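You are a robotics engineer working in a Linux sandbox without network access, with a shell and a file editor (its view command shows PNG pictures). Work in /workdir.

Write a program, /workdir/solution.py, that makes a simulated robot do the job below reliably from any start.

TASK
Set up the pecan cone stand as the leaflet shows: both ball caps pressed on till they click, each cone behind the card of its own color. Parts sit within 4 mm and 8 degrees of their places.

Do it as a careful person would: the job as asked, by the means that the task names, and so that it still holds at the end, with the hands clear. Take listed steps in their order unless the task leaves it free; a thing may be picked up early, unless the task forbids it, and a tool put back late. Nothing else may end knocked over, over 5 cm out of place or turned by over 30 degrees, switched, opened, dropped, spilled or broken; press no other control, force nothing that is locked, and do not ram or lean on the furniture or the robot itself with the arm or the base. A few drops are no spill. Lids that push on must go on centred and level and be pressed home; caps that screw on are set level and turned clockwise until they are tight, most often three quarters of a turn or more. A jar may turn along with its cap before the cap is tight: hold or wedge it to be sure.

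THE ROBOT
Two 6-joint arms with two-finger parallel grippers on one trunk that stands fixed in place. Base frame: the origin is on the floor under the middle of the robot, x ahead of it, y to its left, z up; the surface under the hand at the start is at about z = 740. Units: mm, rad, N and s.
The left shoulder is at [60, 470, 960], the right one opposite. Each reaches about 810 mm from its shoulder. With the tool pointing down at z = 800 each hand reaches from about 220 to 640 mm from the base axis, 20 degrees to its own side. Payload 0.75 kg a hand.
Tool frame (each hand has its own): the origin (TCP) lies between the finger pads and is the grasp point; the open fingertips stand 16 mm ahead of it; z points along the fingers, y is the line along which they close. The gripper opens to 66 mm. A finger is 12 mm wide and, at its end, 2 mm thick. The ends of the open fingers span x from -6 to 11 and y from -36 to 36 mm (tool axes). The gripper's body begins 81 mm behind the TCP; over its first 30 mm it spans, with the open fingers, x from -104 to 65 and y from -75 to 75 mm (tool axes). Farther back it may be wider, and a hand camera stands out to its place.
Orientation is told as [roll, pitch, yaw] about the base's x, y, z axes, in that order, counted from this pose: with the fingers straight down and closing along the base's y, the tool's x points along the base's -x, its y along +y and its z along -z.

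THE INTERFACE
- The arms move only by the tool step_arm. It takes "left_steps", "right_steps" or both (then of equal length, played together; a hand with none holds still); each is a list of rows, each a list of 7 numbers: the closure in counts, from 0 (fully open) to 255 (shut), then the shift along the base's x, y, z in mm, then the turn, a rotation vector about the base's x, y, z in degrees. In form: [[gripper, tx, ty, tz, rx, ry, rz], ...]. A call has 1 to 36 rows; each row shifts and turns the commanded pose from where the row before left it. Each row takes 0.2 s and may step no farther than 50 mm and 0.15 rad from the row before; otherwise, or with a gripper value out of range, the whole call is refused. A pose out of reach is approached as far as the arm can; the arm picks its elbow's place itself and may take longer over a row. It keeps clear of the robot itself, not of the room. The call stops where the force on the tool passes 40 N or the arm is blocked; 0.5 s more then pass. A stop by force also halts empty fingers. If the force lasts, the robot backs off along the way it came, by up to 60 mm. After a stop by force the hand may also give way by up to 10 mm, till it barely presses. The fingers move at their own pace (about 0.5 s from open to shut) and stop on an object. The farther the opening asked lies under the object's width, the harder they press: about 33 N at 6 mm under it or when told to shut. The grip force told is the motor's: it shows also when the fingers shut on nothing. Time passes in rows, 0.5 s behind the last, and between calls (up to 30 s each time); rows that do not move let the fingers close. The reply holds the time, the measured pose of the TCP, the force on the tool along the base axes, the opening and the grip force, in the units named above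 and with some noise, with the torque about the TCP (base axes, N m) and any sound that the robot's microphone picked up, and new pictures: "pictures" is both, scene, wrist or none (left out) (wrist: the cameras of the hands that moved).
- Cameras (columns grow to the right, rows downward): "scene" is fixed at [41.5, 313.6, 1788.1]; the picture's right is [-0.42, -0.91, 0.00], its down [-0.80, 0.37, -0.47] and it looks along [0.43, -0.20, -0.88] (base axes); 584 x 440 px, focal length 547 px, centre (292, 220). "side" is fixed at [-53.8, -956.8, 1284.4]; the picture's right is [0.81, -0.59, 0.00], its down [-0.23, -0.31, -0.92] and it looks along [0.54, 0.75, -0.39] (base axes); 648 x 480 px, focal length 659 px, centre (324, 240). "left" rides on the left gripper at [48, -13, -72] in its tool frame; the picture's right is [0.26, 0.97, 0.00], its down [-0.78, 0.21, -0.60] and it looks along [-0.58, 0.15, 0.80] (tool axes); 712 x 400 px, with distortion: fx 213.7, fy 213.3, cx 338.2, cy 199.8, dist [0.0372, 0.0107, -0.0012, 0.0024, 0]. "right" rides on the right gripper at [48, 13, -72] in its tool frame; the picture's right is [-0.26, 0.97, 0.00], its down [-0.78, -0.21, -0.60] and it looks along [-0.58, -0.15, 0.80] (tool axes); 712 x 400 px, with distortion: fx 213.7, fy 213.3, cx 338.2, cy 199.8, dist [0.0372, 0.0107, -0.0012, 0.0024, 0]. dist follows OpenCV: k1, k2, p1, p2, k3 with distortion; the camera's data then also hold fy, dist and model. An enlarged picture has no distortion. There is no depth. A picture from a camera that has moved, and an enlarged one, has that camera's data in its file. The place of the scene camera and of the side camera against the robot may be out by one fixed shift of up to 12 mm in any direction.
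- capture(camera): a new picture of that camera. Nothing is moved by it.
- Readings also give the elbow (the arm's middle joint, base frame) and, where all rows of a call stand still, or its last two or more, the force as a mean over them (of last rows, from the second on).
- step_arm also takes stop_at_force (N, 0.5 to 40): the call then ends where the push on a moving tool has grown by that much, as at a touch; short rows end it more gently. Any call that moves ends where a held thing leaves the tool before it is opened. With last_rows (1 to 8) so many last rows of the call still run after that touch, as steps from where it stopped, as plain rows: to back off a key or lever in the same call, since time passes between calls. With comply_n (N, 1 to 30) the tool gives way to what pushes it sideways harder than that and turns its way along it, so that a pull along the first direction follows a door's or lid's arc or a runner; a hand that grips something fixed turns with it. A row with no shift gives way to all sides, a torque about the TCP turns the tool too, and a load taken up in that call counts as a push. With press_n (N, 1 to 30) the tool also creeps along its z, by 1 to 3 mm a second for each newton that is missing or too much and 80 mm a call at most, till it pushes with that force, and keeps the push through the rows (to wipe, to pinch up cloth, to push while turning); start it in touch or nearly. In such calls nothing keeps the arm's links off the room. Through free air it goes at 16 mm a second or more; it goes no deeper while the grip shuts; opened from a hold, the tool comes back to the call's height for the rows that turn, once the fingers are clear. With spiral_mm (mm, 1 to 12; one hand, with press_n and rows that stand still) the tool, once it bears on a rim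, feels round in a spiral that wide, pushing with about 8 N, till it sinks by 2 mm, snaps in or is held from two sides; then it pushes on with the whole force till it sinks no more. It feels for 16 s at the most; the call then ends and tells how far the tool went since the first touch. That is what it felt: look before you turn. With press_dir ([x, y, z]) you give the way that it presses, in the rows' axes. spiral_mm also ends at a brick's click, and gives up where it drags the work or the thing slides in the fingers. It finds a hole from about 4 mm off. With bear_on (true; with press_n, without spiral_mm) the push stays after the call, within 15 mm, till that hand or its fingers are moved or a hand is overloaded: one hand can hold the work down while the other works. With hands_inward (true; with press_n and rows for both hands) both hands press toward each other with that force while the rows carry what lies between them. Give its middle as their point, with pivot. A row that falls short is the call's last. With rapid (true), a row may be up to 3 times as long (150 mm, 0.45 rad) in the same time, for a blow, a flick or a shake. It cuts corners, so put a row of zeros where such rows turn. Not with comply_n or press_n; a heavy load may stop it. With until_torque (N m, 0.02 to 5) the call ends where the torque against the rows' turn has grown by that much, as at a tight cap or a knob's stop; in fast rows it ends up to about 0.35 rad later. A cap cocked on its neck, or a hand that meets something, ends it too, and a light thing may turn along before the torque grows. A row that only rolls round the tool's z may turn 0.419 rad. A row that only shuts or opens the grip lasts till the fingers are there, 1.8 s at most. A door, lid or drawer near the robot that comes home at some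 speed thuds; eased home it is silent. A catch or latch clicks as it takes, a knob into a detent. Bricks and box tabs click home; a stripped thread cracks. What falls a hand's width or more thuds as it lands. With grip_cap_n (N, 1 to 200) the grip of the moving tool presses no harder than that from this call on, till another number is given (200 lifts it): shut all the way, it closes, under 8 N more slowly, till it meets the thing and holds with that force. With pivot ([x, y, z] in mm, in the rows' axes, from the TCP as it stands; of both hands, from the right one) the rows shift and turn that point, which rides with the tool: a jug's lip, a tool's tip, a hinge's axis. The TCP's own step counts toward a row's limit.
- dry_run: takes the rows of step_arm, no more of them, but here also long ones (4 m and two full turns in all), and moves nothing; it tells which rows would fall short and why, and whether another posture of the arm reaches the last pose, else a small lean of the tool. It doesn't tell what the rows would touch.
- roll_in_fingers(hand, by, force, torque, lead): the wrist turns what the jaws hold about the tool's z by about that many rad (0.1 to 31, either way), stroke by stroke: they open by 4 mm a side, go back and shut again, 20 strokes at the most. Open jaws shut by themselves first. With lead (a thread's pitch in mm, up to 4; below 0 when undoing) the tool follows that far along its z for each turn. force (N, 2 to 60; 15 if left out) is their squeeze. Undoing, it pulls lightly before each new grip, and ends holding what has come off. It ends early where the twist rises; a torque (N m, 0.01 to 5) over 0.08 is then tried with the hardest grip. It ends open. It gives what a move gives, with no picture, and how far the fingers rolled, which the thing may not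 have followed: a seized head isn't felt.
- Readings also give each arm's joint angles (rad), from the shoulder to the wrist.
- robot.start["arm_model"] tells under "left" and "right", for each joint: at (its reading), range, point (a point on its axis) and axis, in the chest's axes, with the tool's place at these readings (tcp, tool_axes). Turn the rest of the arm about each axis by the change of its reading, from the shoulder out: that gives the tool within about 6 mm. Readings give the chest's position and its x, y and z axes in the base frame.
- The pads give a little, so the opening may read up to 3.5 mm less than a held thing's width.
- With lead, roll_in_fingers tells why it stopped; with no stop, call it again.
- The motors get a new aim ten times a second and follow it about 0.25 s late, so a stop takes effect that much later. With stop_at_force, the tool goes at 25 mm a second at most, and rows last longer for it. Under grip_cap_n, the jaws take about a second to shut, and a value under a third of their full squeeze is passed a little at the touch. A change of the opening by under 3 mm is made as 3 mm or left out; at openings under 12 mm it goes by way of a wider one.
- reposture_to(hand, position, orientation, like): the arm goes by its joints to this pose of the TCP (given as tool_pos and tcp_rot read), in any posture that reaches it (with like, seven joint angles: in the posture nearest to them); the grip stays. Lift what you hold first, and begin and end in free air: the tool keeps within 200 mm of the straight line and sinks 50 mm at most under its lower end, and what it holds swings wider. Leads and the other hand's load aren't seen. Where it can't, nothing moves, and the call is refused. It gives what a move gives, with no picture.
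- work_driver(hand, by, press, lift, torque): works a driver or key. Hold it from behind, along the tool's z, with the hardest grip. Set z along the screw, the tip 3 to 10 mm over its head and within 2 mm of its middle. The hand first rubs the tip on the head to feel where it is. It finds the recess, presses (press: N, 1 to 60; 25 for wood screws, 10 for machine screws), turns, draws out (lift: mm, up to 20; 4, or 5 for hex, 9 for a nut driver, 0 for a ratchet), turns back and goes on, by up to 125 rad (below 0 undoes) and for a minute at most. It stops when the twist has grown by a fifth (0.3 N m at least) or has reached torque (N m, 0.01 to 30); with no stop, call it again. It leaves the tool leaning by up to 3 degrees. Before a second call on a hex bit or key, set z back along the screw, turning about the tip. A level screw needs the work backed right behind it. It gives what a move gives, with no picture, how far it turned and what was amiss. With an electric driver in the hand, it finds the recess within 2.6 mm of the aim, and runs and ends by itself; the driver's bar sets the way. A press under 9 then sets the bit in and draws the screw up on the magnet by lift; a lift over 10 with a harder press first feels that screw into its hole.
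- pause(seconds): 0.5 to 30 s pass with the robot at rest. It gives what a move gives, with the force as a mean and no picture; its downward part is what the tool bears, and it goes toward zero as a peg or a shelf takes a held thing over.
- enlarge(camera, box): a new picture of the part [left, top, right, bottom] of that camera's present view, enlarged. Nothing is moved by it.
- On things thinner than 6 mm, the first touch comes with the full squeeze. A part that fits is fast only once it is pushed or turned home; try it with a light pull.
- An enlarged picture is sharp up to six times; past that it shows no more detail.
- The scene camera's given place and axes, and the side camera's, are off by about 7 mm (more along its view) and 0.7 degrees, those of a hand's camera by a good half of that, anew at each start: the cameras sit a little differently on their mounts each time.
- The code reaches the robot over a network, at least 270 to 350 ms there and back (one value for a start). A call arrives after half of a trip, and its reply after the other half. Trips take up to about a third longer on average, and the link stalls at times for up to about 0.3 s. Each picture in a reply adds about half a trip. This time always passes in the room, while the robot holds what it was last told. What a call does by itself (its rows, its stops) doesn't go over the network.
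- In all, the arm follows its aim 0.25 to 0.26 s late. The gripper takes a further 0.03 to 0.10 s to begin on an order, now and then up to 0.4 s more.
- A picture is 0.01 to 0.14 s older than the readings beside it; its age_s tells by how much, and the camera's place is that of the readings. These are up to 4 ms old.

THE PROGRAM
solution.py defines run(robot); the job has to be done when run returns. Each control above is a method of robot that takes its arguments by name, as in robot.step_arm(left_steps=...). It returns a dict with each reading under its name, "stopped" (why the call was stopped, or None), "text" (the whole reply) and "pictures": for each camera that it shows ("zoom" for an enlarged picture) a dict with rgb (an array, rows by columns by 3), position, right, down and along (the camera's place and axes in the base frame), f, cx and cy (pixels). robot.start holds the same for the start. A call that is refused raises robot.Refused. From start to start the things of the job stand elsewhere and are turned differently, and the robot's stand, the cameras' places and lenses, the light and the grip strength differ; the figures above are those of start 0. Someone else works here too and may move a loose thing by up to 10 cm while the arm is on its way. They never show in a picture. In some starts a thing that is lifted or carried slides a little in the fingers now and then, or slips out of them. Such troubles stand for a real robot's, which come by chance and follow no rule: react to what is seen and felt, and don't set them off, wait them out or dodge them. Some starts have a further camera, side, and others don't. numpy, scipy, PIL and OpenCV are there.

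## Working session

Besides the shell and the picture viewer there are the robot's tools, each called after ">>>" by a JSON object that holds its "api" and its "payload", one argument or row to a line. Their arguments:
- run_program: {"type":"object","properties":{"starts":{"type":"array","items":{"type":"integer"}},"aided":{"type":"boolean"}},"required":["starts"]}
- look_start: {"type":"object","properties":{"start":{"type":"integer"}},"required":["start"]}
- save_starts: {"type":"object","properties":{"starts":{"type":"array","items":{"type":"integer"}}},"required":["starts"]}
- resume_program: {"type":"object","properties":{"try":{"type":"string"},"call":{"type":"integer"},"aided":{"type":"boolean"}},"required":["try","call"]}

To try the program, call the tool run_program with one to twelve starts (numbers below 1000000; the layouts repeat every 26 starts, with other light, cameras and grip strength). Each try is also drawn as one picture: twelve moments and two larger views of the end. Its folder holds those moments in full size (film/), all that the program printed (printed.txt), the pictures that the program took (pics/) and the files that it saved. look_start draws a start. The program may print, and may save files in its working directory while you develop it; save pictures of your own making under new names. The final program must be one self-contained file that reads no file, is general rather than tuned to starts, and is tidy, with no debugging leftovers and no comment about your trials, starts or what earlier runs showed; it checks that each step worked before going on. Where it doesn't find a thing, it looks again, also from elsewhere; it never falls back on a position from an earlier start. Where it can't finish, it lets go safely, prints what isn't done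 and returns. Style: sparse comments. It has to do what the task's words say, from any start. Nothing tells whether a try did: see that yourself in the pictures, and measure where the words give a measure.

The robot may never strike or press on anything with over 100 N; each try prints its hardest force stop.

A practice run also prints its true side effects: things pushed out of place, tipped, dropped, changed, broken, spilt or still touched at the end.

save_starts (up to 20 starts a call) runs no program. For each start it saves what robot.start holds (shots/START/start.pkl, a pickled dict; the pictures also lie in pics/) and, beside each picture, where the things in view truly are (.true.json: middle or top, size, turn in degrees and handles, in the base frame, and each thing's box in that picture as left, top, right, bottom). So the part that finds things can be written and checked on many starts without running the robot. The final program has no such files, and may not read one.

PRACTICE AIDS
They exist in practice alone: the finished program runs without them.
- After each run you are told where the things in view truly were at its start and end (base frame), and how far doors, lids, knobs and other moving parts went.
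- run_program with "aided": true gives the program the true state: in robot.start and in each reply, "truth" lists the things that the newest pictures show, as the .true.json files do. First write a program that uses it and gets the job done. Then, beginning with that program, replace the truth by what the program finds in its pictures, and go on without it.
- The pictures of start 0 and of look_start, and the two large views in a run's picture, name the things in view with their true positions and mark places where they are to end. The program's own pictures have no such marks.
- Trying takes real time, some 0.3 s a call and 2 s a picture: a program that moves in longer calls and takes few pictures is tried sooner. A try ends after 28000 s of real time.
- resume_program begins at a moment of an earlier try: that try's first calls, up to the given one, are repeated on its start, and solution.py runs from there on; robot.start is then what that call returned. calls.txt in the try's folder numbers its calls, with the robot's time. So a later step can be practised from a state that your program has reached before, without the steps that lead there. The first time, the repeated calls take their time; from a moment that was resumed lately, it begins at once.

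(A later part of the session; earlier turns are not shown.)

```bash
cd /workdir && wc -l src/*.py && cat src/j_job.py
```

```text
   109 src/a_geom.py
   156 src/b_shape.py
   132 src/c_parts.py
   434 src/d_vision.py
   281 src/e_arm.py
   200 src/f_sight.py
   234 src/g_motion.py
   262 src/h_plan.py
   197 src/i_skill.py
   359 src/j_job.py
  2364 total


# ---------------------------------------------------------------- the job

# for each kind: how deep it goes onto or into its place, how well it has to be lined up, and its play when there
FITS = {"board": (10, 0.8, spread((0.4, 0.5, 0.3), (0.2, 0.6, 0.3))),
        "shelf": (22, 1.0, spread((0.8, 0.5, 0.4), (0.3, 0.2, 0.3))),
        "cap": (12, 0.9, spread((0.8, 0.6, 1.0), 0.1)),
        "cone": (73, 1.0, spread((0.8, 0.8, 1.0), (2.0, 2.0, 0.1))),
        "post": (12, 0.9, spread((0.8, 0.6, 0.5), (0.6, 0.6, 0.1))),
        "sign": (14, 1.0, spread((1.2, 0.8, 0.5), (1.0, 0.2, 0.4))),
        "card": (7, 0.8, spread((0.4, 0.4, 0.7), (2.5, 0.5, 0.5)))}
# the cones leave no room for the hand right above a card, so it goes in leaning forward, till the slot has pried it
# somewhat upright in the fingers, and drops the last bit
CARD_LEAN, CARD_PRY, CARD_DROP = rad(13), rad(4.5), 3.0


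class Place:
    """Where a part belongs: on a point of one or two parts that are put up before it."""

    def __init__(self, name, kind, paint, *bearers):
        self.name, self.kind, self.paint, self.bearers, self.thing = name, kind, paint, bearers, None
        self.seat = at(*np.mean([apply(place.seat, point) for place, point in bearers], 0)) if bearers else np.eye(4)
        self.ground = bearers[0][0].ground if bearers else self

    def goal(self):
        points = [apply(place.thing.T, point) for place, point in self.bearers]
        along = points[1] - points[0] if len(points) == 2 else self.bearers[0][0].thing.T[:3, 0]
        return at(*np.mean(points, 0), np.arctan2(along[1], along[0]))

    def entry(self):
        return self.goal() @ pose(rx(CARD_LEAN), CARD_DROP * Z) if self.kind == "card" else self.goal()

    def surroundings(self):
        return surroundings(Thing(self.kind, T=raised(self.goal(), FITS[self.kind][0] / 2)), 30)

    def holds(self, thing, slack=1.0):
        """Whether a thing sits well in this place."""
        point, lean = (np.array([0, 0, 5.0]), 9) if self.kind == "card" else (thing.shape.middle, 5)
        off = norm(apply(thing.T, point) - apply(self.goal(), point))
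        high = abs(apply(thing.T, thing.shape.ends)[:, 2] - self.goal()[2, 3]).max()
        return off < 3.2 * slack and high < 2.8 * slack and (deg(tilt_of(thing.T)) < lean * slack or self.kind == "cap")


def leaflet_steps():
    """The base, and the places in the order of the leaflet."""
    base, ends = Place("base", "base", None), (("left", -END), ("right", END))
    rows = [(paint, COLOURS[paint]) for paint in ("blue", "green", "red")]
    boards = [Place(f"{end} end board", "board", None, (base, (u, 14, 6))) for end, u in ends]
    on_boards = lambda name, kind, point: [Place(f"{end} {name}", kind, None, (board, point))
                                           for (end, _), board in zip(ends, boards)]
    front = Place("front shelf", "shelf", None, *((board, (0, -36, 82)) for board in boards))
    back = Place("back shelf", "shelf", None, *((board, (0, 36, 110)) for board in boards))
    caps, posts = on_boards("ball cap", "cap", (0, -36, 92)), on_boards("sign post", "post", (0, 36, 120))
    cones = lambda row, shelf: [Place(f"{paint} {row} cone", "cone", paint, (shelf, (u, 0, -63))) for paint, u in rows]
    sign = Place("sign", "sign", None, *((post, (0, 0, 71)) for post in posts))
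    cards = [Place(f"{paint} card", "card", paint, (base, (u, -72, 6))) for paint, u in rows]
    return base, [*boards, front, back, *caps, *cones("back", back), *posts, sign, *cones("front", front), *cards]


class Job(Handler):
    def __init__(self, robot):
        super().__init__(robot)
        self.ground, self.places = leaflet_steps()
        self.troubles = 0

    @property
    def base(self):
        return self.ground.thing

    def left_at(self, place):
        return [t for t in self.things if t.on is self.base and t.seat is place.seat]

    def parts_for(self, place):
        """The parts that may be taken up for a place: the one that sits badly there, or else the loose ones."""
        if any(other.thing for other in self.places for bearer, _ in other.bearers if bearer is place):
            return []
        used = self.family(self.base) + [other.thing for other in self.places]
        return self.left_at(place) or [t for t in self.all(place.kind, place.paint) if t not in used and self.family(t) == [t]]

    def site_cost(self, poses):
        """How hard it would be to put the stand up with its base at each of the poses."""
        rack = self.all("rack")[0]
        near = min(self.arms.values(), key=lambda arm: norm(shoulder(arm.side) - rack.middle))
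        overhang = self.edge - footprint(self.base, poses)[..., 0].min(1)
        costs = np.where((overhang < 55) & (poses[:, 0, 3] < 480), np.maximum(overhang, 0) / 60, np.inf)
        for place in self.places:
            if place.kind in ("board", "card", "shelf", "sign") and np.isfinite(costs).any():
                arm, grips, ok = near if place.kind in ("board", "card") else self.other(near), LIFTS[place.kind], costs < 9
                costs[ok] += Stances(self, arm, None, poses[ok] @ place.seat, grips, grips.rise).best.min(1)
                costs[~ok] = np.inf
        return costs

    def bring_base(self):
        """Does the next move that gets the base to where both arms can work on it; tells whether it is there."""
        self.empty_hands()
        if not self.all("base") or not self.all("rack"):
            raise Trouble("the base or the rack of parts isn't to be found")
        self.ground.thing = self.all("base")[0]
        movable = [t for t in self.things if t.kind in ("shelf", "cap", "cone")]
        way = self.way_over_table(self.base, self.site_cost, movable)
        if way is None:
            raise Trouble("there is no way to get the base within reach")
        if len(way) == 1:
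            return True
        prints = footprint(self.base, way[1:])
        blocking = [t for t in movable if floor_room(prints, [t]).min() < 10]
        if not blocking:
            self.slide(self.base, way)
            return False
        plans = []
        for thing in [self.family(t)[-1] for t in blocking]:
            place = next(p for p in self.places if p.kind == thing.kind and p.paint in (None, thing.paint))
            stops = self.stops(thing, [Thing("base", T=T) for T in way])
            plans.append((*self.by_table(self.stances(thing, [thing.T]), stops, self.stances(thing, [way[-1] @ place.seat])), thing))
        cost, arm, hold, stop, thing = min(plans, key=lambda plan: plan[0])
        if cost == np.inf:
            raise Trouble(f"the {thing} can't be got out of the way of the base")
        self.take(arm, thing, hold)
        self.lay(arm, stop)
        return False

    def fill(self, place):
        """Does the next move that gets a part to its place; tells whether it is there."""
        if self.base not in self.things:
            raise Trouble("the stand isn't to be found")
        for arm in self.arms.values():
            if arm.held and self.troubles % 2:
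                return self.put_up(arm, place)
        self.empty_hands()
        if place.kind == "card":
            self.name_cards()
        for thing in self.left_at(place):
            stances = self.stances(thing, [place.entry()])
            cost, arm, hold, _ = self.direct(stances, stances)
            if cost < np.inf:
                arm.set_fingers(LIFTS[thing.kind].opening)
                self.travel(arm, raised(place.entry() @ hold, LIFTS[thing.kind].rise))
                if self.settle(arm, place, thing):
                    return True
        rise = FITS[place.kind][0] + 8
        options = [(t, self.stances(t, [t.T]), self.stances(t, [place.entry()], rise)) for t in self.parts_for(place)]
        if not options:
            raise Trouble(f"there is no part for the {place.name}")
        cost, arm, hold, _, thing = min(((*self.direct(starts, ends), t) for t, starts, ends in options), key=lambda p: p[0])
        if cost < np.inf:
            self.take(arm, thing, hold)
            return self.put_up(arm, place)
        for thing, starts, ends in options:
            cost, arm, hold, meeting, holds = self.by_hand(thing, starts, ends)
            if cost < np.inf:
                self.take(arm, thing, hold)
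                self.hand_over(arm, meeting, holds)
                return self.put_up(self.other(arm), place)
        for thing, starts, ends in options:
            cost, arm, hold, stop = self.by_table(starts, self.stops(thing), ends)
            if cost < np.inf:
                self.take(arm, thing, hold)
                self.lay(arm, stop)
                return False
        if place.kind not in SLIDES:
            raise Trouble(f"the {thing} can't be got to its place")
        worth = lambda poses: 3 * np.min([some.best.min(1) for some in self.stances(thing, poses)], 0)
        way = self.way_over_table(thing, worth)
        if way is None or len(way) == 1:
            self.swing(thing)
        else:
            self.slide(thing, way)
        return False

    def put_up(self, arm, place):
        thing, ground, (depth, tolerance, play) = arm.held, place.ground.thing, FITS[place.kind]
        self.best_stance(arm, [place.entry()], depth + 8)
        tool = lambda height: raised(place.entry(), height) @ inv(arm.grip)
        self.travel(arm, tool(depth + 15))
        self.watch_held(arm, place.surroundings(), [ground])
        if self.crowding(arm, thing, tool(0), LIFTS[thing.kind], 0) == np.inf:
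            raise Trouble(f"the {thing} sits awkwardly in the fingers")
        if place.kind == "cone":
            depth = 25
            arm.move(tool(depth + 20), speed=8)
        ends = lambda: apply(arm.grip, thing.shape.ends)
        under = lambda height: arm.miss(tool(height), ends())[:, 2]
        look = lambda: self.watch_held(arm, place.surroundings(), [ground], 2)
        arm.snapped = entered = False
        for attempt in range(18):
            self.line_up(arm, lambda: tool(depth + 3), ends(), tolerance, look=look if entered or attempt % 3 == 0 else None)
            arm.move(tool(depth - (4.5 if place.kind == "card" else 6)), speed=2.5)
            entered = under(depth).min() > 2.2
            if entered and self.seat(arm, place, look):
                break
            for _ in range(3):
                arm.move(raised(arm.T, 3 + max(under(depth + 3).max(), 3)), speed=4)
                if under(depth + 3).max() < 0:
                    break
        else:
            raise Trouble(f"the {thing} doesn't go in")
        thing.sit(ground, place.seat, play, (0, 0, FITS[place.kind][0]))
        if place.kind in ("cap", "card"):
            thing.T, thing.fast = place.goal(), place.kind == "cap" and arm.snapped
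        self.let_go(arm, LIFTS[thing.kind])
        return self.settle(arm, place, thing)

    def seat(self, arm, place, look):
        """Takes a part that has entered its place on down; tells whether it may be let go."""
        thing, goal = arm.held, place.goal()
        if place.kind == "cone":
            arm.move(raised(goal, 1) @ inv(arm.grip), speed=5)
            return True
        if place.kind == "card":
            pried = arm.grip @ twist(np.r_[0, 0, 0, -CARD_PRY * X], thing.pivot)
            arm.move(raised(place.entry(), -1) @ pose(rx(-CARD_PRY)) @ inv(pried), speed=3)
            look()
            return place.holds(thing, 2.0)
        arm.move(raised(goal, -2) @ inv(arm.grip), speed=5)
        if place.kind == "cap":
            if arm.snapped or place.holds(thing, 1.15) and self.press_home(arm, (9, 13, 16, 19)):
                return True
        else:
            for force in (4, 7, 11):
                arm.push(force, force, force, 0, 0)
                if thing.T[2, 3] < goal[2, 3] + 1:
                    break
        look()
        return place.holds(thing, 1.3)

    def settle(self, arm, place, thing):
        """Looks at a part that was left at its place, and presses a cap that hasn't clicked; tells whether it sits well."""
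        sure, = self.look([arm.name, *self.fixed], place.surroundings(), {thing: 3})
        if sure < 0.45 and not thing.fast:
            if sure < 0.3:
                self.lose(thing)
            raise Trouble(f"the {thing} isn't to be seen at its place")
        if place.kind == "cap" and not thing.fast:
            self.press_cap(arm, place, thing)
        if thing.fast or place.holds(thing):
            place.thing = thing
        return place.thing is not None

    def press_home(self, arm, forces):
        """Bears down harder and harder till a cap snaps on, or the fingers slide; tells whether it snapped."""
        lowest = arm.T[2, 3] - 4.5
        with suppress(Trouble):
            for force in forces:
                if arm.snapped or arm.T[2, 3] < lowest or arm.load > 26:
                    break
                arm.push(force, force, force)
        arm.push(0, 0)
        return arm.snapped

    def press_cap(self, arm, place, cap):
        """Presses a cap that sits on its peg with the tips of the fingers."""
        arm.set_fingers(7)
        arm.snapped, R = False, arm.T[:3, :3]
        tool = lambda height: pose(R, apply(place.goal(), (0, 0, 23 + height)) - R @ TIP)
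        self.line_up(arm, lambda: tool(7), [TIP], 1.0)
        arm.move(tool(-1), speed=2.5)
        cap.fast = self.press_home(arm, (9, 13, 16, 19, 22))
        arm.move(raised(arm.T, 25), speed=10)
        if not cap.fast:
            raise Trouble(f"the {place.name} doesn't click")

    def set_aside(self, arm):
        """Lays the held thing on the table; what doesn't stand by itself goes back into the rack."""
        thing, rack = arm.held, Place("rack", "rack", None)
        if thing.kind in ("board", "card") and self.all("rack"):
            rack.thing = self.all("rack")[0]
            self.put_up(arm, Place("rack", thing.kind, thing.paint, (rack, thing.home)))
        else:
            poses, extra = self.free_spots(thing)
            self.lay(arm, self.best_stance(arm, poses, 0, extra))

    def put_down(self, arm):
        """Lowers the held thing onto a free part of the table, however it sits in the fingers."""
        T = self.parks[arm.name]
        P = apply(T, np.vstack([apply(arm.grip, arm.held.shape.wires), TIP]))
        for spot in self.free_spots(arm.held)[0][::50]:
            with suppress(Trouble):
                self.travel(arm, at(*spot[:2, 3] - P[:, :2].mean(0), TABLE + 25 - P[:, 2].min()) @ T)
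                arm.move(raised(arm.T, -23), speed=4)
                return self.let_go(arm, LIFTS[arm.held.kind])

    def empty_hands(self):
        for arm in self.arms.values():
            if arm.held:
                self.set_aside(arm)

    def persist(self, move, *arguments):
        """Repeats a move, recovering from what goes wrong, till it tells that its step is done."""
        self.troubles, self.setbacks, upset = 0, [], False
        for _ in range(20):
            try:
                if upset:
                    self.recover()
                upset = False
                if move(*arguments):
                    return
            except (Trouble, self.robot.Refused) as trouble:
                print(f"{trouble}; looking again")
                self.troubles, upset = self.troubles + 1, True
                self.setbacks += [arm.T for arm in self.arms.values()]
                if self.troubles > 8:
                    raise
        raise Trouble("many moves led nowhere")

    def inspect(self):
        """Looks the stand over from its front, and frees the places whose parts are amiss; tells whether none is."""
        arm = min(self.arms.values(), key=lambda arm: apply(inv(self.base.T), shoulder(arm.side))[1])
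        self.park(self.other(arm))
        toward = deg(yaw_of(self.base.T)) + 90
        for back, height, lean in ((380, 250, 60), (330, 270, 55), (260, 250, 45), (160, 260, 20)):
            with suppress(Trouble):
                self.travel(arm, pointing(apply(self.base.T, (0, -back, height)), toward, lean, toward))
                break
        P = round_about(self.base.T[:3, 3], 130, 245)
        views = [self.snap(camera, P) for camera in (arm.name, *self.fixed)]
        self.park(arm)
        views += [self.snap(camera, P) for camera in self.fixed]
        self.fit(views, {self.base: 2})
        amiss = []
        for place in self.places:
            thing = place.thing
            others = [t for t in self.things if t is not thing]
            sure = support([Trace(view, [thing], others) for view in views])
            if not place.holds(thing, 1.2) if sure > 0.4 else share_shown(views, [thing], others) > 0.3:
                amiss.append(place)
        for place in amiss:
            print(f"the {place.name} seems out of place")
            place.thing = None
        return not amiss

    def assemble(self):
        self.persist(self.survey)
        self.persist(self.bring_base)
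        for _ in range(3):
            for place in self.places:
                if not place.thing:
                    self.persist(self.fill, place)
            if self.inspect():
                return

    def stand_down(self):
        """Lets go of everything and gets the hands clear."""
        for move in (self.back_off, self.set_aside, self.put_down, self.park):
            for arm in self.arms.values():
                if arm.held or move in (self.back_off, self.park):
                    with suppress(Trouble, self.robot.Refused):
                        move(arm)


def run(robot):
    job = Job(robot)
    try:
        job.assemble()
    except (Trouble, robot.Refused) as trouble:
        print(f"giving up: {trouble}")
        job.stand_down()
    undone = [place.name for place in job.places if not place.thing]
    print("not done: " + ", ".join(undone) if undone else "the stand is set up")
```

```bash
cd /workdir && cat src/i_skill.py src/f_sight.py
```

```text
# ---------------------------------------------------------------- handling

# how far the hand may run ahead of a thing that it slides
LEAD = np.array([7, 7, 0, 0, 0, rad(5)])


def surroundings(thing, margin):
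    P = apply(thing.T, np.vstack(thing.shape.corners))
    return np.array(slices(np.c_[P.min(0) - margin, P.max(0) + margin]))


class Handler(Planner):
    """Takes things up, passes them on, slides them and lays them down."""

    def sight(self, cameras, P, focus):
        for thing, sure in zip(focus, self.look(cameras, P, focus)):
            if sure < 0.45:
                raise Trouble(f"the {thing} isn't to be seen where it should be")

    def line_up(self, arm, target, points, tolerance, onward=10, look=None):
        """Brings points that ride with the tool over their places; look, on the way, puts the target right."""
        for attempt in range(6):
            arm.descend(target(), onward, (0.7, 0.45, 0.33)[min(attempt, 2)])
            miss = arm.miss(target(), points)
            if look and attempt == 0:
                look()
            elif norm(miss[:, :2], axis=1).max() < tolerance * (1 + 0.2 * attempt) and abs(miss[:, 2]).max() < 1.5:
                return

    def grasp(self, arm, thing, hold, grips, opening=None):
        arm.set_fingers(opening or grips.opening)
        above = lambda: raised(thing.T @ hold, grips.rise)
        self.travel(arm, above())
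        close = self.snap(arm.name, np.vstack([round_about(apply(thing.T @ hold, TIP), 65), surroundings(thing, 25)]))
        sure, = self.fit([close], {thing: 5})
        for moved in self.review([close] + [self.snap(camera, round_about(thing.middle, 210)) for camera in self.fixed], thing):
            raise Trouble(f"the {moved} isn't where it was")
        if sure < 0.45:
            raise Trouble(f"the {thing} isn't to be seen where it should be")
        goal = aim = thing.T @ hold
        for tolerance in (2.2, 3, 4):
            self.line_up(arm, above, [TIP], 1.0, grips.rise)
            arm.move(aim, speed=8)
            if norm(arm.miss(goal, TIP)) < tolerance:
                return self.shut_on(arm, thing, hold, grips)
            aim = at(*np.clip(0.7 * arm.miss(goal, TIP), -2.5, 2.5)) @ goal
            arm.move(above(), speed=10)
        raise Trouble(f"the fingers don't get down round the {thing}")

    def shut_on(self, arm, thing, hold, grips):
        slip = untwist(inv(arm.T) @ thing.T @ hold, TIP) * [1, 0, 1, 0, 1, 0]
        arm.set_fingers(0, grips.force)
        if not -4.5 < arm.width - grips.width < 3:
            raise Trouble(f"the fingers missed the {thing}")
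        arm.least_width = 0.7 * arm.width - 0.2
        arm.hold(thing, twist(slip, TIP) @ inv(hold))

    def take(self, arm, thing, hold):
        grips = LIFTS[thing.kind]
        self.grasp(arm, thing, hold, grips)
        arm.move(raised(arm.T, 13), speed=4)
        arm.move(raised(arm.T, grips.rise - 10), speed=10)

    def let_go(self, arm, grips):
        arm.held = None
        arm.set_fingers(grips.opening)
        arm.move(raised(arm.T, grips.rise), speed=10)

    def best_stance(self, arm, poses, rise, extra=0.0):
        """Of these poses for the held thing and of the turns that leave it looking the same, takes the handiest."""
        grips = copy(LIFTS[arm.held.kind])
        grips.poses, grips.costs = inv(arm.grip)[None], np.zeros(1)
        stances = Stances(self, arm, arm.held, poses, grips, max(rise, grips.rise), extra)
        while stances.best.min() < np.inf:
            p = stances.best.argmin()
            if stances.confirm(p, 0):
                arm.hold(arm.held, inv(stances.hold(p, 0)))
                return poses[p]
        raise Trouble(f"the {arm.held} sits awkwardly in the fingers")

    def watch_held(self, arm, P, others=(), play=3):
        self.sight([arm.name, *self.fixed], P, {arm.held: play, **{t: play for t in others}})

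    def lay(self, arm, T):
        thing = arm.held
        self.best_stance(arm, [T], 0)
        tool = lambda height: raised(T, height) @ inv(arm.grip)
        self.travel(arm, tool(25))
        P = surroundings(Thing(thing.kind, T=T), 35)
        self.watch_held(arm, P)
        self.line_up(arm, lambda: tool(12), [TIP], 2.0)
        arm.move(tool(-2), speed=4)
        thing.T, thing.on = T, None
        for under in self.all(thing.kind):
            if norm(T[:3, 3] - raised(under.T, 10)[:3, 3]) < 15 and T[2, 3] > under.T[2, 3] + 5:
                thing.sit(under, inv(under.T) @ raised(at(*T[:2, 3], TABLE, yaw_of(T)), 10), sliding(1.5, 0.8))
        self.let_go(arm, LIFTS[thing.kind])
        self.sight([arm.name], P, {thing: 5})

    def back_off(self, arm):
        """Gets a hand clear of what it was working on; it keeps what it has lifted."""
        thing = arm.held
        if arm.has_dropped:
            self.lose(thing)
            arm.held = None
        elif thing and thing.kind in SLIDES and thing.T[2, 3] < TABLE + 4:
            thing.T, thing.on, arm.held = at(*thing.T[:2, 3], TABLE, yaw_of(thing.T)), None, None
        if arm.closure == 255 and not arm.held:
            arm.set_fingers(arm.width + 8)
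        if arm.T[2, 3] < 1000:
            arm.sweep([arm.q, self.above(arm, arm.q, arm.T[2, 3] + 45)], speed=8)

    def recover(self):
        """Gets both hands out of the way, and looks where everything is."""
        arms = sorted(self.arms.values(), key=lambda arm: arm.held is not None)
        for arm in arms:
            self.back_off(arm)
        for arm in arms + arms[:1]:
            with suppress(Trouble):
                self.park(arm)
        views = [view for camera in self.fixed for view in self.overview(camera)]
        self.review(views)
        self.gather(views)
        self.look_about()

    def hand_over(self, giver, T, holds):
        """Takes the held thing to T, where the other hand takes it over."""
        thing, taker, grips = giver.held, self.other(giver), LIFTS[giver.held.kind]
        given, taken = holds
        turn = min(grips.turns, key=lambda turn: norm(turn @ inv(giver.grip) - given))
        giver.hold(thing, giver.grip @ inv(turn))
        self.travel(giver, T @ inv(giver.grip))
        taker.set_fingers(grips.opening)
        before = lambda: backed(thing.T @ taken, 45)
        self.travel(taker, before(), giving_way=False)
        P = round_about(thing.middle, 130)
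        self.sight([taker.name, giver.name], P, {thing: 3})
        self.line_up(taker, before, [TIP], 1.5)
        taker.move(thing.T @ taken, speed=8)
        self.shut_on(taker, thing, taken, grips)
        giver.held = None
        giver.set_fingers(grips.opening)
        giver.move(backed(giver.T, 60), speed=12)
        self.park(giver)

    def slide(self, thing, way):
        """Slides a thing along as much of the way as one hold allows."""
        grips = SLIDES[thing.kind]
        options = [Stances(self, arm, thing, way, grips, grips.rise) for arm in self.arms.values()]
        while True:
            costs = np.array([stances.best for stances in options])
            lasting = np.isfinite(costs.cumsum(1))
            gains = np.where(lasting, 1 - 0.25 * np.minimum(costs, 3), 0).sum(1)
            k, g = np.unravel_index(gains.argmax(), gains.shape)
            count = lasting[k, :, g].sum()
            if count < 2:
                raise Trouble(f"there is no hold to slide the {thing} by")
            if all(options[k].confirm(p, g) for p in range(count)):
                break
        arm = options[k].arm
        self.grasp(arm, thing, grips.poses[g], grips)
        lead = np.zeros(6)
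        for first in range(1, count, 3):
            part = way[first:min(first + 3, count)]
            arm.move(*(twist(lead, T[:3, 3]) @ T @ inv(arm.grip) for T in part), speed=8)
            self.set_level(arm, thing)
            lead = np.clip(0.5 * lead + 0.7 * untwist(part[-1] @ inv(thing.T), thing.T[:3, 3]), -LEAD, LEAD)
        arm.move(arm.T)
        arm.held, thing.on = None, None
        self.let_go(arm, grips)
        self.sight([arm.name, "scene"], surroundings(thing, 20), {thing: 5})

    def set_level(self, arm, thing):
        """Looks where a thing has got to that is held but lies on the table."""
        thing.T, thing.on, arm.held = at(*thing.T[:2, 3], TABLE, yaw_of(thing.T)), None, None
        self.sight([arm.name, "scene"], surroundings(thing, 20), {thing: 10})
        arm.hold(thing, inv(arm.T) @ thing.T)

    def swing(self, thing):
        """Turns a thing that lies too far across the arms' way to be held, by shutting the fingers on it askew."""
        grips = SLIDES[thing.kind]
        for skew in rad([15, -15, 25, -25, 35, -35]):
            swung = np.array([twist(np.r_[0, 0, 0, skew * Z], apply(thing.T @ hold, TIP)) @ thing.T for hold in grips.poses])
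            room = floor_room(footprint(thing, swung), self.obstacles(thing)[:-1])
            for arm in self.arms.values():
                costs = strain(arm, swung @ grips.poses) + grips.costs
                for g in np.argsort(costs):
                    tool = swung[g] @ grips.poses[g]
                    if costs[g] < 2 and room[g] > 10 and self.crowding(arm, thing, tool, grips, grips.rise) < np.inf:
                        self.grasp(arm, thing, inv(thing.T) @ tool, grips, OPEN)
                        arm.hold(thing, inv(grips.poses[g]))
                        self.set_level(arm, thing)
                        thing.on = None
                        return self.let_go(arm, grips)
        raise Trouble(f"the {thing} is out of reach")


# ---------------------------------------------------------------- what is where

KIT = (("base", None, 1), ("shelf", None, 2), ("sign", "dark", 1), ("cone", "red", 2), ("cone", "green", 2),
       ("cone", "blue", 2), ("cap", "red", 2), ("leaflet", "white", 1))
WORK_MIDDLE, WORK_HALF = np.array([520.0, 0.0, TABLE]), np.array([330.0, 520.0])


def round_about(centre, half, height=0.0):
    """The corners of a box that stands on centre."""
    half = half * np.ones(2)
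    return np.array(slices(((-half[0], half[0]), (-half[1], half[1]), (0, height)))) + centre


class Calibration:
    """The errors of an arm, as a freedom of the views of its camera."""

    def __init__(self, arm):
        self.arm, self.z, self.readings = arm, arm.errors / ERRORS, {}

    def set(self, z):
        for view, q in self.readings.items():
            view.T = squared_up(self.arm.camera_at(q, z * ERRORS) @ inv(self.arm.camera_at(q, self.z * ERRORS)) @ view.T)
        self.z, self.arm.errors = z, z * ERRORS
        self.arm.update()

    def slopes(self, q):
        T = self.arm.camera_at(q, self.z * ERRORS)
        moved = (self.arm.camera_at(q, (self.z + d) * ERRORS) for d in np.eye(len(ERRORS)) * 1e-3)
        return np.array([untwist(M @ inv(T), T[:3, 3]) for M in moved]).T * 1e3

    def motion(self, trace):
        if trace.view not in self.readings:
            return np.zeros((len(trace), len(ERRORS)))
        return -trace.motion(trace.view.eye) @ self.slopes(self.readings[trace.view])


class Scene:
    """The things on the table and the cameras that keep track of them."""

    def __init__(self, robot):
        self.robot, self.things, self.edge = robot, [], None
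        # each thing that has yet to be found, with those that sit on it
        self.lost = [stocked_rack()] + [[Thing(kind, paint)] for kind, paint, count in KIT for _ in range(count)]
        self.arms = {name: Arm(robot, name) for name in SIDES}
        self.lenses = {name: View(picture) for name, picture in robot.start["pictures"].items()}
        self.fixed = {name: lens.T for name, lens in self.lenses.items() if name not in SIDES}

    def all(self, kind, paint=None):
        return [t for t in self.things if t.kind == kind and paint in (None, t.paint)]

    def family(self, thing):
        return [thing] + [member for t in self.things if t.on is thing for member in self.family(t)]

    def screens(self):
        return [part for arm in self.arms.values() for part in arm.bodies]

    def lens(self, camera):
        arm, like = self.arms.get(camera), self.lenses[camera]
        T = arm.camera_on(arm.T, arm.errors) if arm else self.fixed[camera]
        return Lens(T, like.f, like.c, like.w, like.h, self.screens())

    def snap(self, camera, P):
        """A picture of the camera, enlarged to hold the points P."""
        lens = self.lens(camera)
        size = np.array([lens.w, lens.h])
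        uv = np.clip(lens.project(np.asarray(P))[0], 0, size)
        half = size / 2 * np.clip((np.ptp(uv, axis=0) / size).max(), 1 / 6, 1)
        middle = np.clip((uv.min(0) + uv.max(0)) / 2, half, size - half)
        box = np.r_[middle - half, middle + half].round().astype(int).tolist()
        view = View(self.robot.enlarge(camera=camera, box=box)["pictures"]["zoom"], camera)
        if camera in self.arms:
            self.arms[camera].stand_at(view.T @ inv(self.arms[camera].mount))
        view.T, view.screens = self.lens(camera).T, [copy(part) for part in self.screens()]
        return view

    def lose(self, thing):
        group = self.family(thing)
        self.things, thing.on = [t for t in self.things if t not in group], None
        self.lost.append(group)

    def gather(self, views, centre=WORK_MIDDLE, half=WORK_HALF):
        """Adds those of the lost things that show in the views."""
        for group in list(self.lost):
            sure, T = detect(views, group, centre, half, self.things)
            if sure > 0.68:
                put(group, T)
                self.lost.remove(group)
                self.things += group

    def review(self, views, sought=None):
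        """Looks anew for the things that the views should show and hardly do; gives those that have moved or gone."""
        changed = []
        near_by = [t for t in self.things if not sought or norm(t.middle - sought.middle) < 120 + t.shape.radius]
        for thing in sorted(near_by, key=lambda t: t.on is not None):
            if thing not in self.things or thing.kind == "leaflet" or isinstance(thing.on, Arm):
                continue
            group, before, middle = self.family(thing), thing.T, thing.middle
            others = [t for t in self.things if t not in group]
            sure = quality([Trace(view, group, others, most=150) for view in views], thing)
            if sure > (0.93 if thing is sought else 0.6) or share_shown(views, group, others) < 0.3:
                continue
            near, T = rate(views, group, before, others)
            shifted = thing.on is None and norm(thing.middle - middle) > 4 and near > max(sure + 0.1, 0.68)
            far, S = detect(views, group, middle, (140, 140), others)
            if far > max(near + 0.04, 0.68):
                put(group, S)
                thing.on = None
            elif not shifted:
                put(group, before)
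                if max(sure, near) > 0.3 or thing.on is not None and thing is not sought:
                    continue
                self.lose(thing)
            changed.append(thing)
        return changed

    def find_edge(self, views):
        """Where the table ends on the robot's side."""
        xs = np.arange(360.0, 150, -3)
        P = np.array([[(x, y, TABLE) for y in range(-400, 500, 20)] for x in xs])
        drops = []
        for view in views:
            v, u, shown = view.pixels(P)
            light = np.where(shown & ~view.covered(self.things)[v, u], tone(view.smooth[v, u])[..., 0], np.nan)
            drops.append(light[:-4] - light[4:])
        drops = np.hstack(drops)
        steep = ((drops > 0.15).sum(1) > 0.6 * np.isfinite(drops).sum(1) + 3)
        nearest = min(apply(t.T, t.shape.wires)[:, 0].min() for t in self.things)
        self.edge = min(xs[4:][steep].max() + 3, nearest) if steep.any() else nearest

    def freedom(self, thing, scale):
        if thing.on is None:
            return Freedom(self.family(thing), sliding(0.6, 0.35) * scale, thing.middle)
        home = thing.on.T @ thing.seat
        pivot = apply(home, thing.pivot)
        L = np.kron(np.eye(2), home[:3, :3]) @ thing.play * scale
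        return Freedom(self.family(thing), L, pivot, untwist(thing.T @ inv(home), pivot))

    def look(self, cameras, P, focus):
        """Fits all that shows round the points P to new pictures.

        focus tells for some things how many times their usual play they may be off; gives how sure each of them is."""
        return self.fit([self.snap(camera, P) for camera in cameras], focus)

    def fit(self, views, focus):
        movable = views + self.things + [part for view in views for part in view.screens]
        before = [m.T for m in movable]
        groups = [[t for t in self.family(thing) if t is thing or t not in focus] for thing in focus]
        groups.append([t for t in self.things if not any(t in group for group in groups)])
        best = None
        for wide in (False, True):
            for m, T in zip(movable, before):
                m.T = T
            arms = {}
            for name, arm in self.arms.items():
                riding = [m for v in views if v.camera == name for m in (v, *v.screens)] + [arm.held] * bool(arm.held)
                if riding:
                    arms[arm] = Freedom(riding, spread(1.2, 0.3) * (1 + wide), arm.T[:3, 3] - arm.bias[:3], arm.bias)
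            cameras = [Freedom([v], spread(0.6, 0.05), next(iter(focus)).middle) for v in views if v.camera in self.fixed]
            own = {thing: self.freedom(thing, focus.get(thing, 1)) for thing in self.things}
            traced = lambda: [[Trace(v, group, self.things, most=300) for v in views] for group in groups if group]
            traces = traced()
            if wide:
                for freedom in arms.values():
                    marks = [t for t in traces[-1] if t.view in freedom.members and len(t) > 80]
                    search(marks, freedom)
                for thing, some in zip(focus, traces):
                    search(some, own[thing])
                traces = traced()
            freedoms = [*arms.values(), *cameras, *own.values(), *map(Swell, views)]
            refine(sum(traces, []), freedoms, (5, 4, 3))
            traces = traced()
            refine(sum(traces, []), freedoms, (2, 2))
            sure = [quality(some, thing) for thing, some in zip(focus, traces)]
            merit = np.mean(sure) + 0.5 * support(traces[-1]) - 0.03 * wide
            if best is None or merit > best[0]:
                best = merit, sure, [m.T for m in movable], {arm: f.L @ f.z for arm, f in arms.items()}
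            if min(sure) > 0.8:
                break
        _, sure, poses, biases = best
        for m, T in zip(movable, poses):
            m.T = squared_up(T)
        for arm, bias in biases.items():
            arm.bias = bias
            if arm.held:
                arm.grip = squared_up(inv(arm.place(arm.bodies, arm.q, arm.width)) @ arm.held.T)
            arm.update()
        for card in self.all("card") * bool(min(sure) > 0.6):
            for view in views * (card.paint is None):
                card.tones.append(tone(view.smooth[within(Trace(view, [card], self.things), card)]))
        return sure

    def name_cards(self):
        """Tells the cards apart by the hues in which they have shown."""
        hues = {card: np.median(np.vstack([np.zeros(3), *card.tones]), 0) for card in self.all("card") if not card.paint}
        for paint, tint in (("red", Y), ("blue", Z), ("green", -Y - Z))[:len(hues)]:
            card = max(hues, key=lambda card: hues[card] @ tint)
            card.paint = paint
            del hues[card]
```

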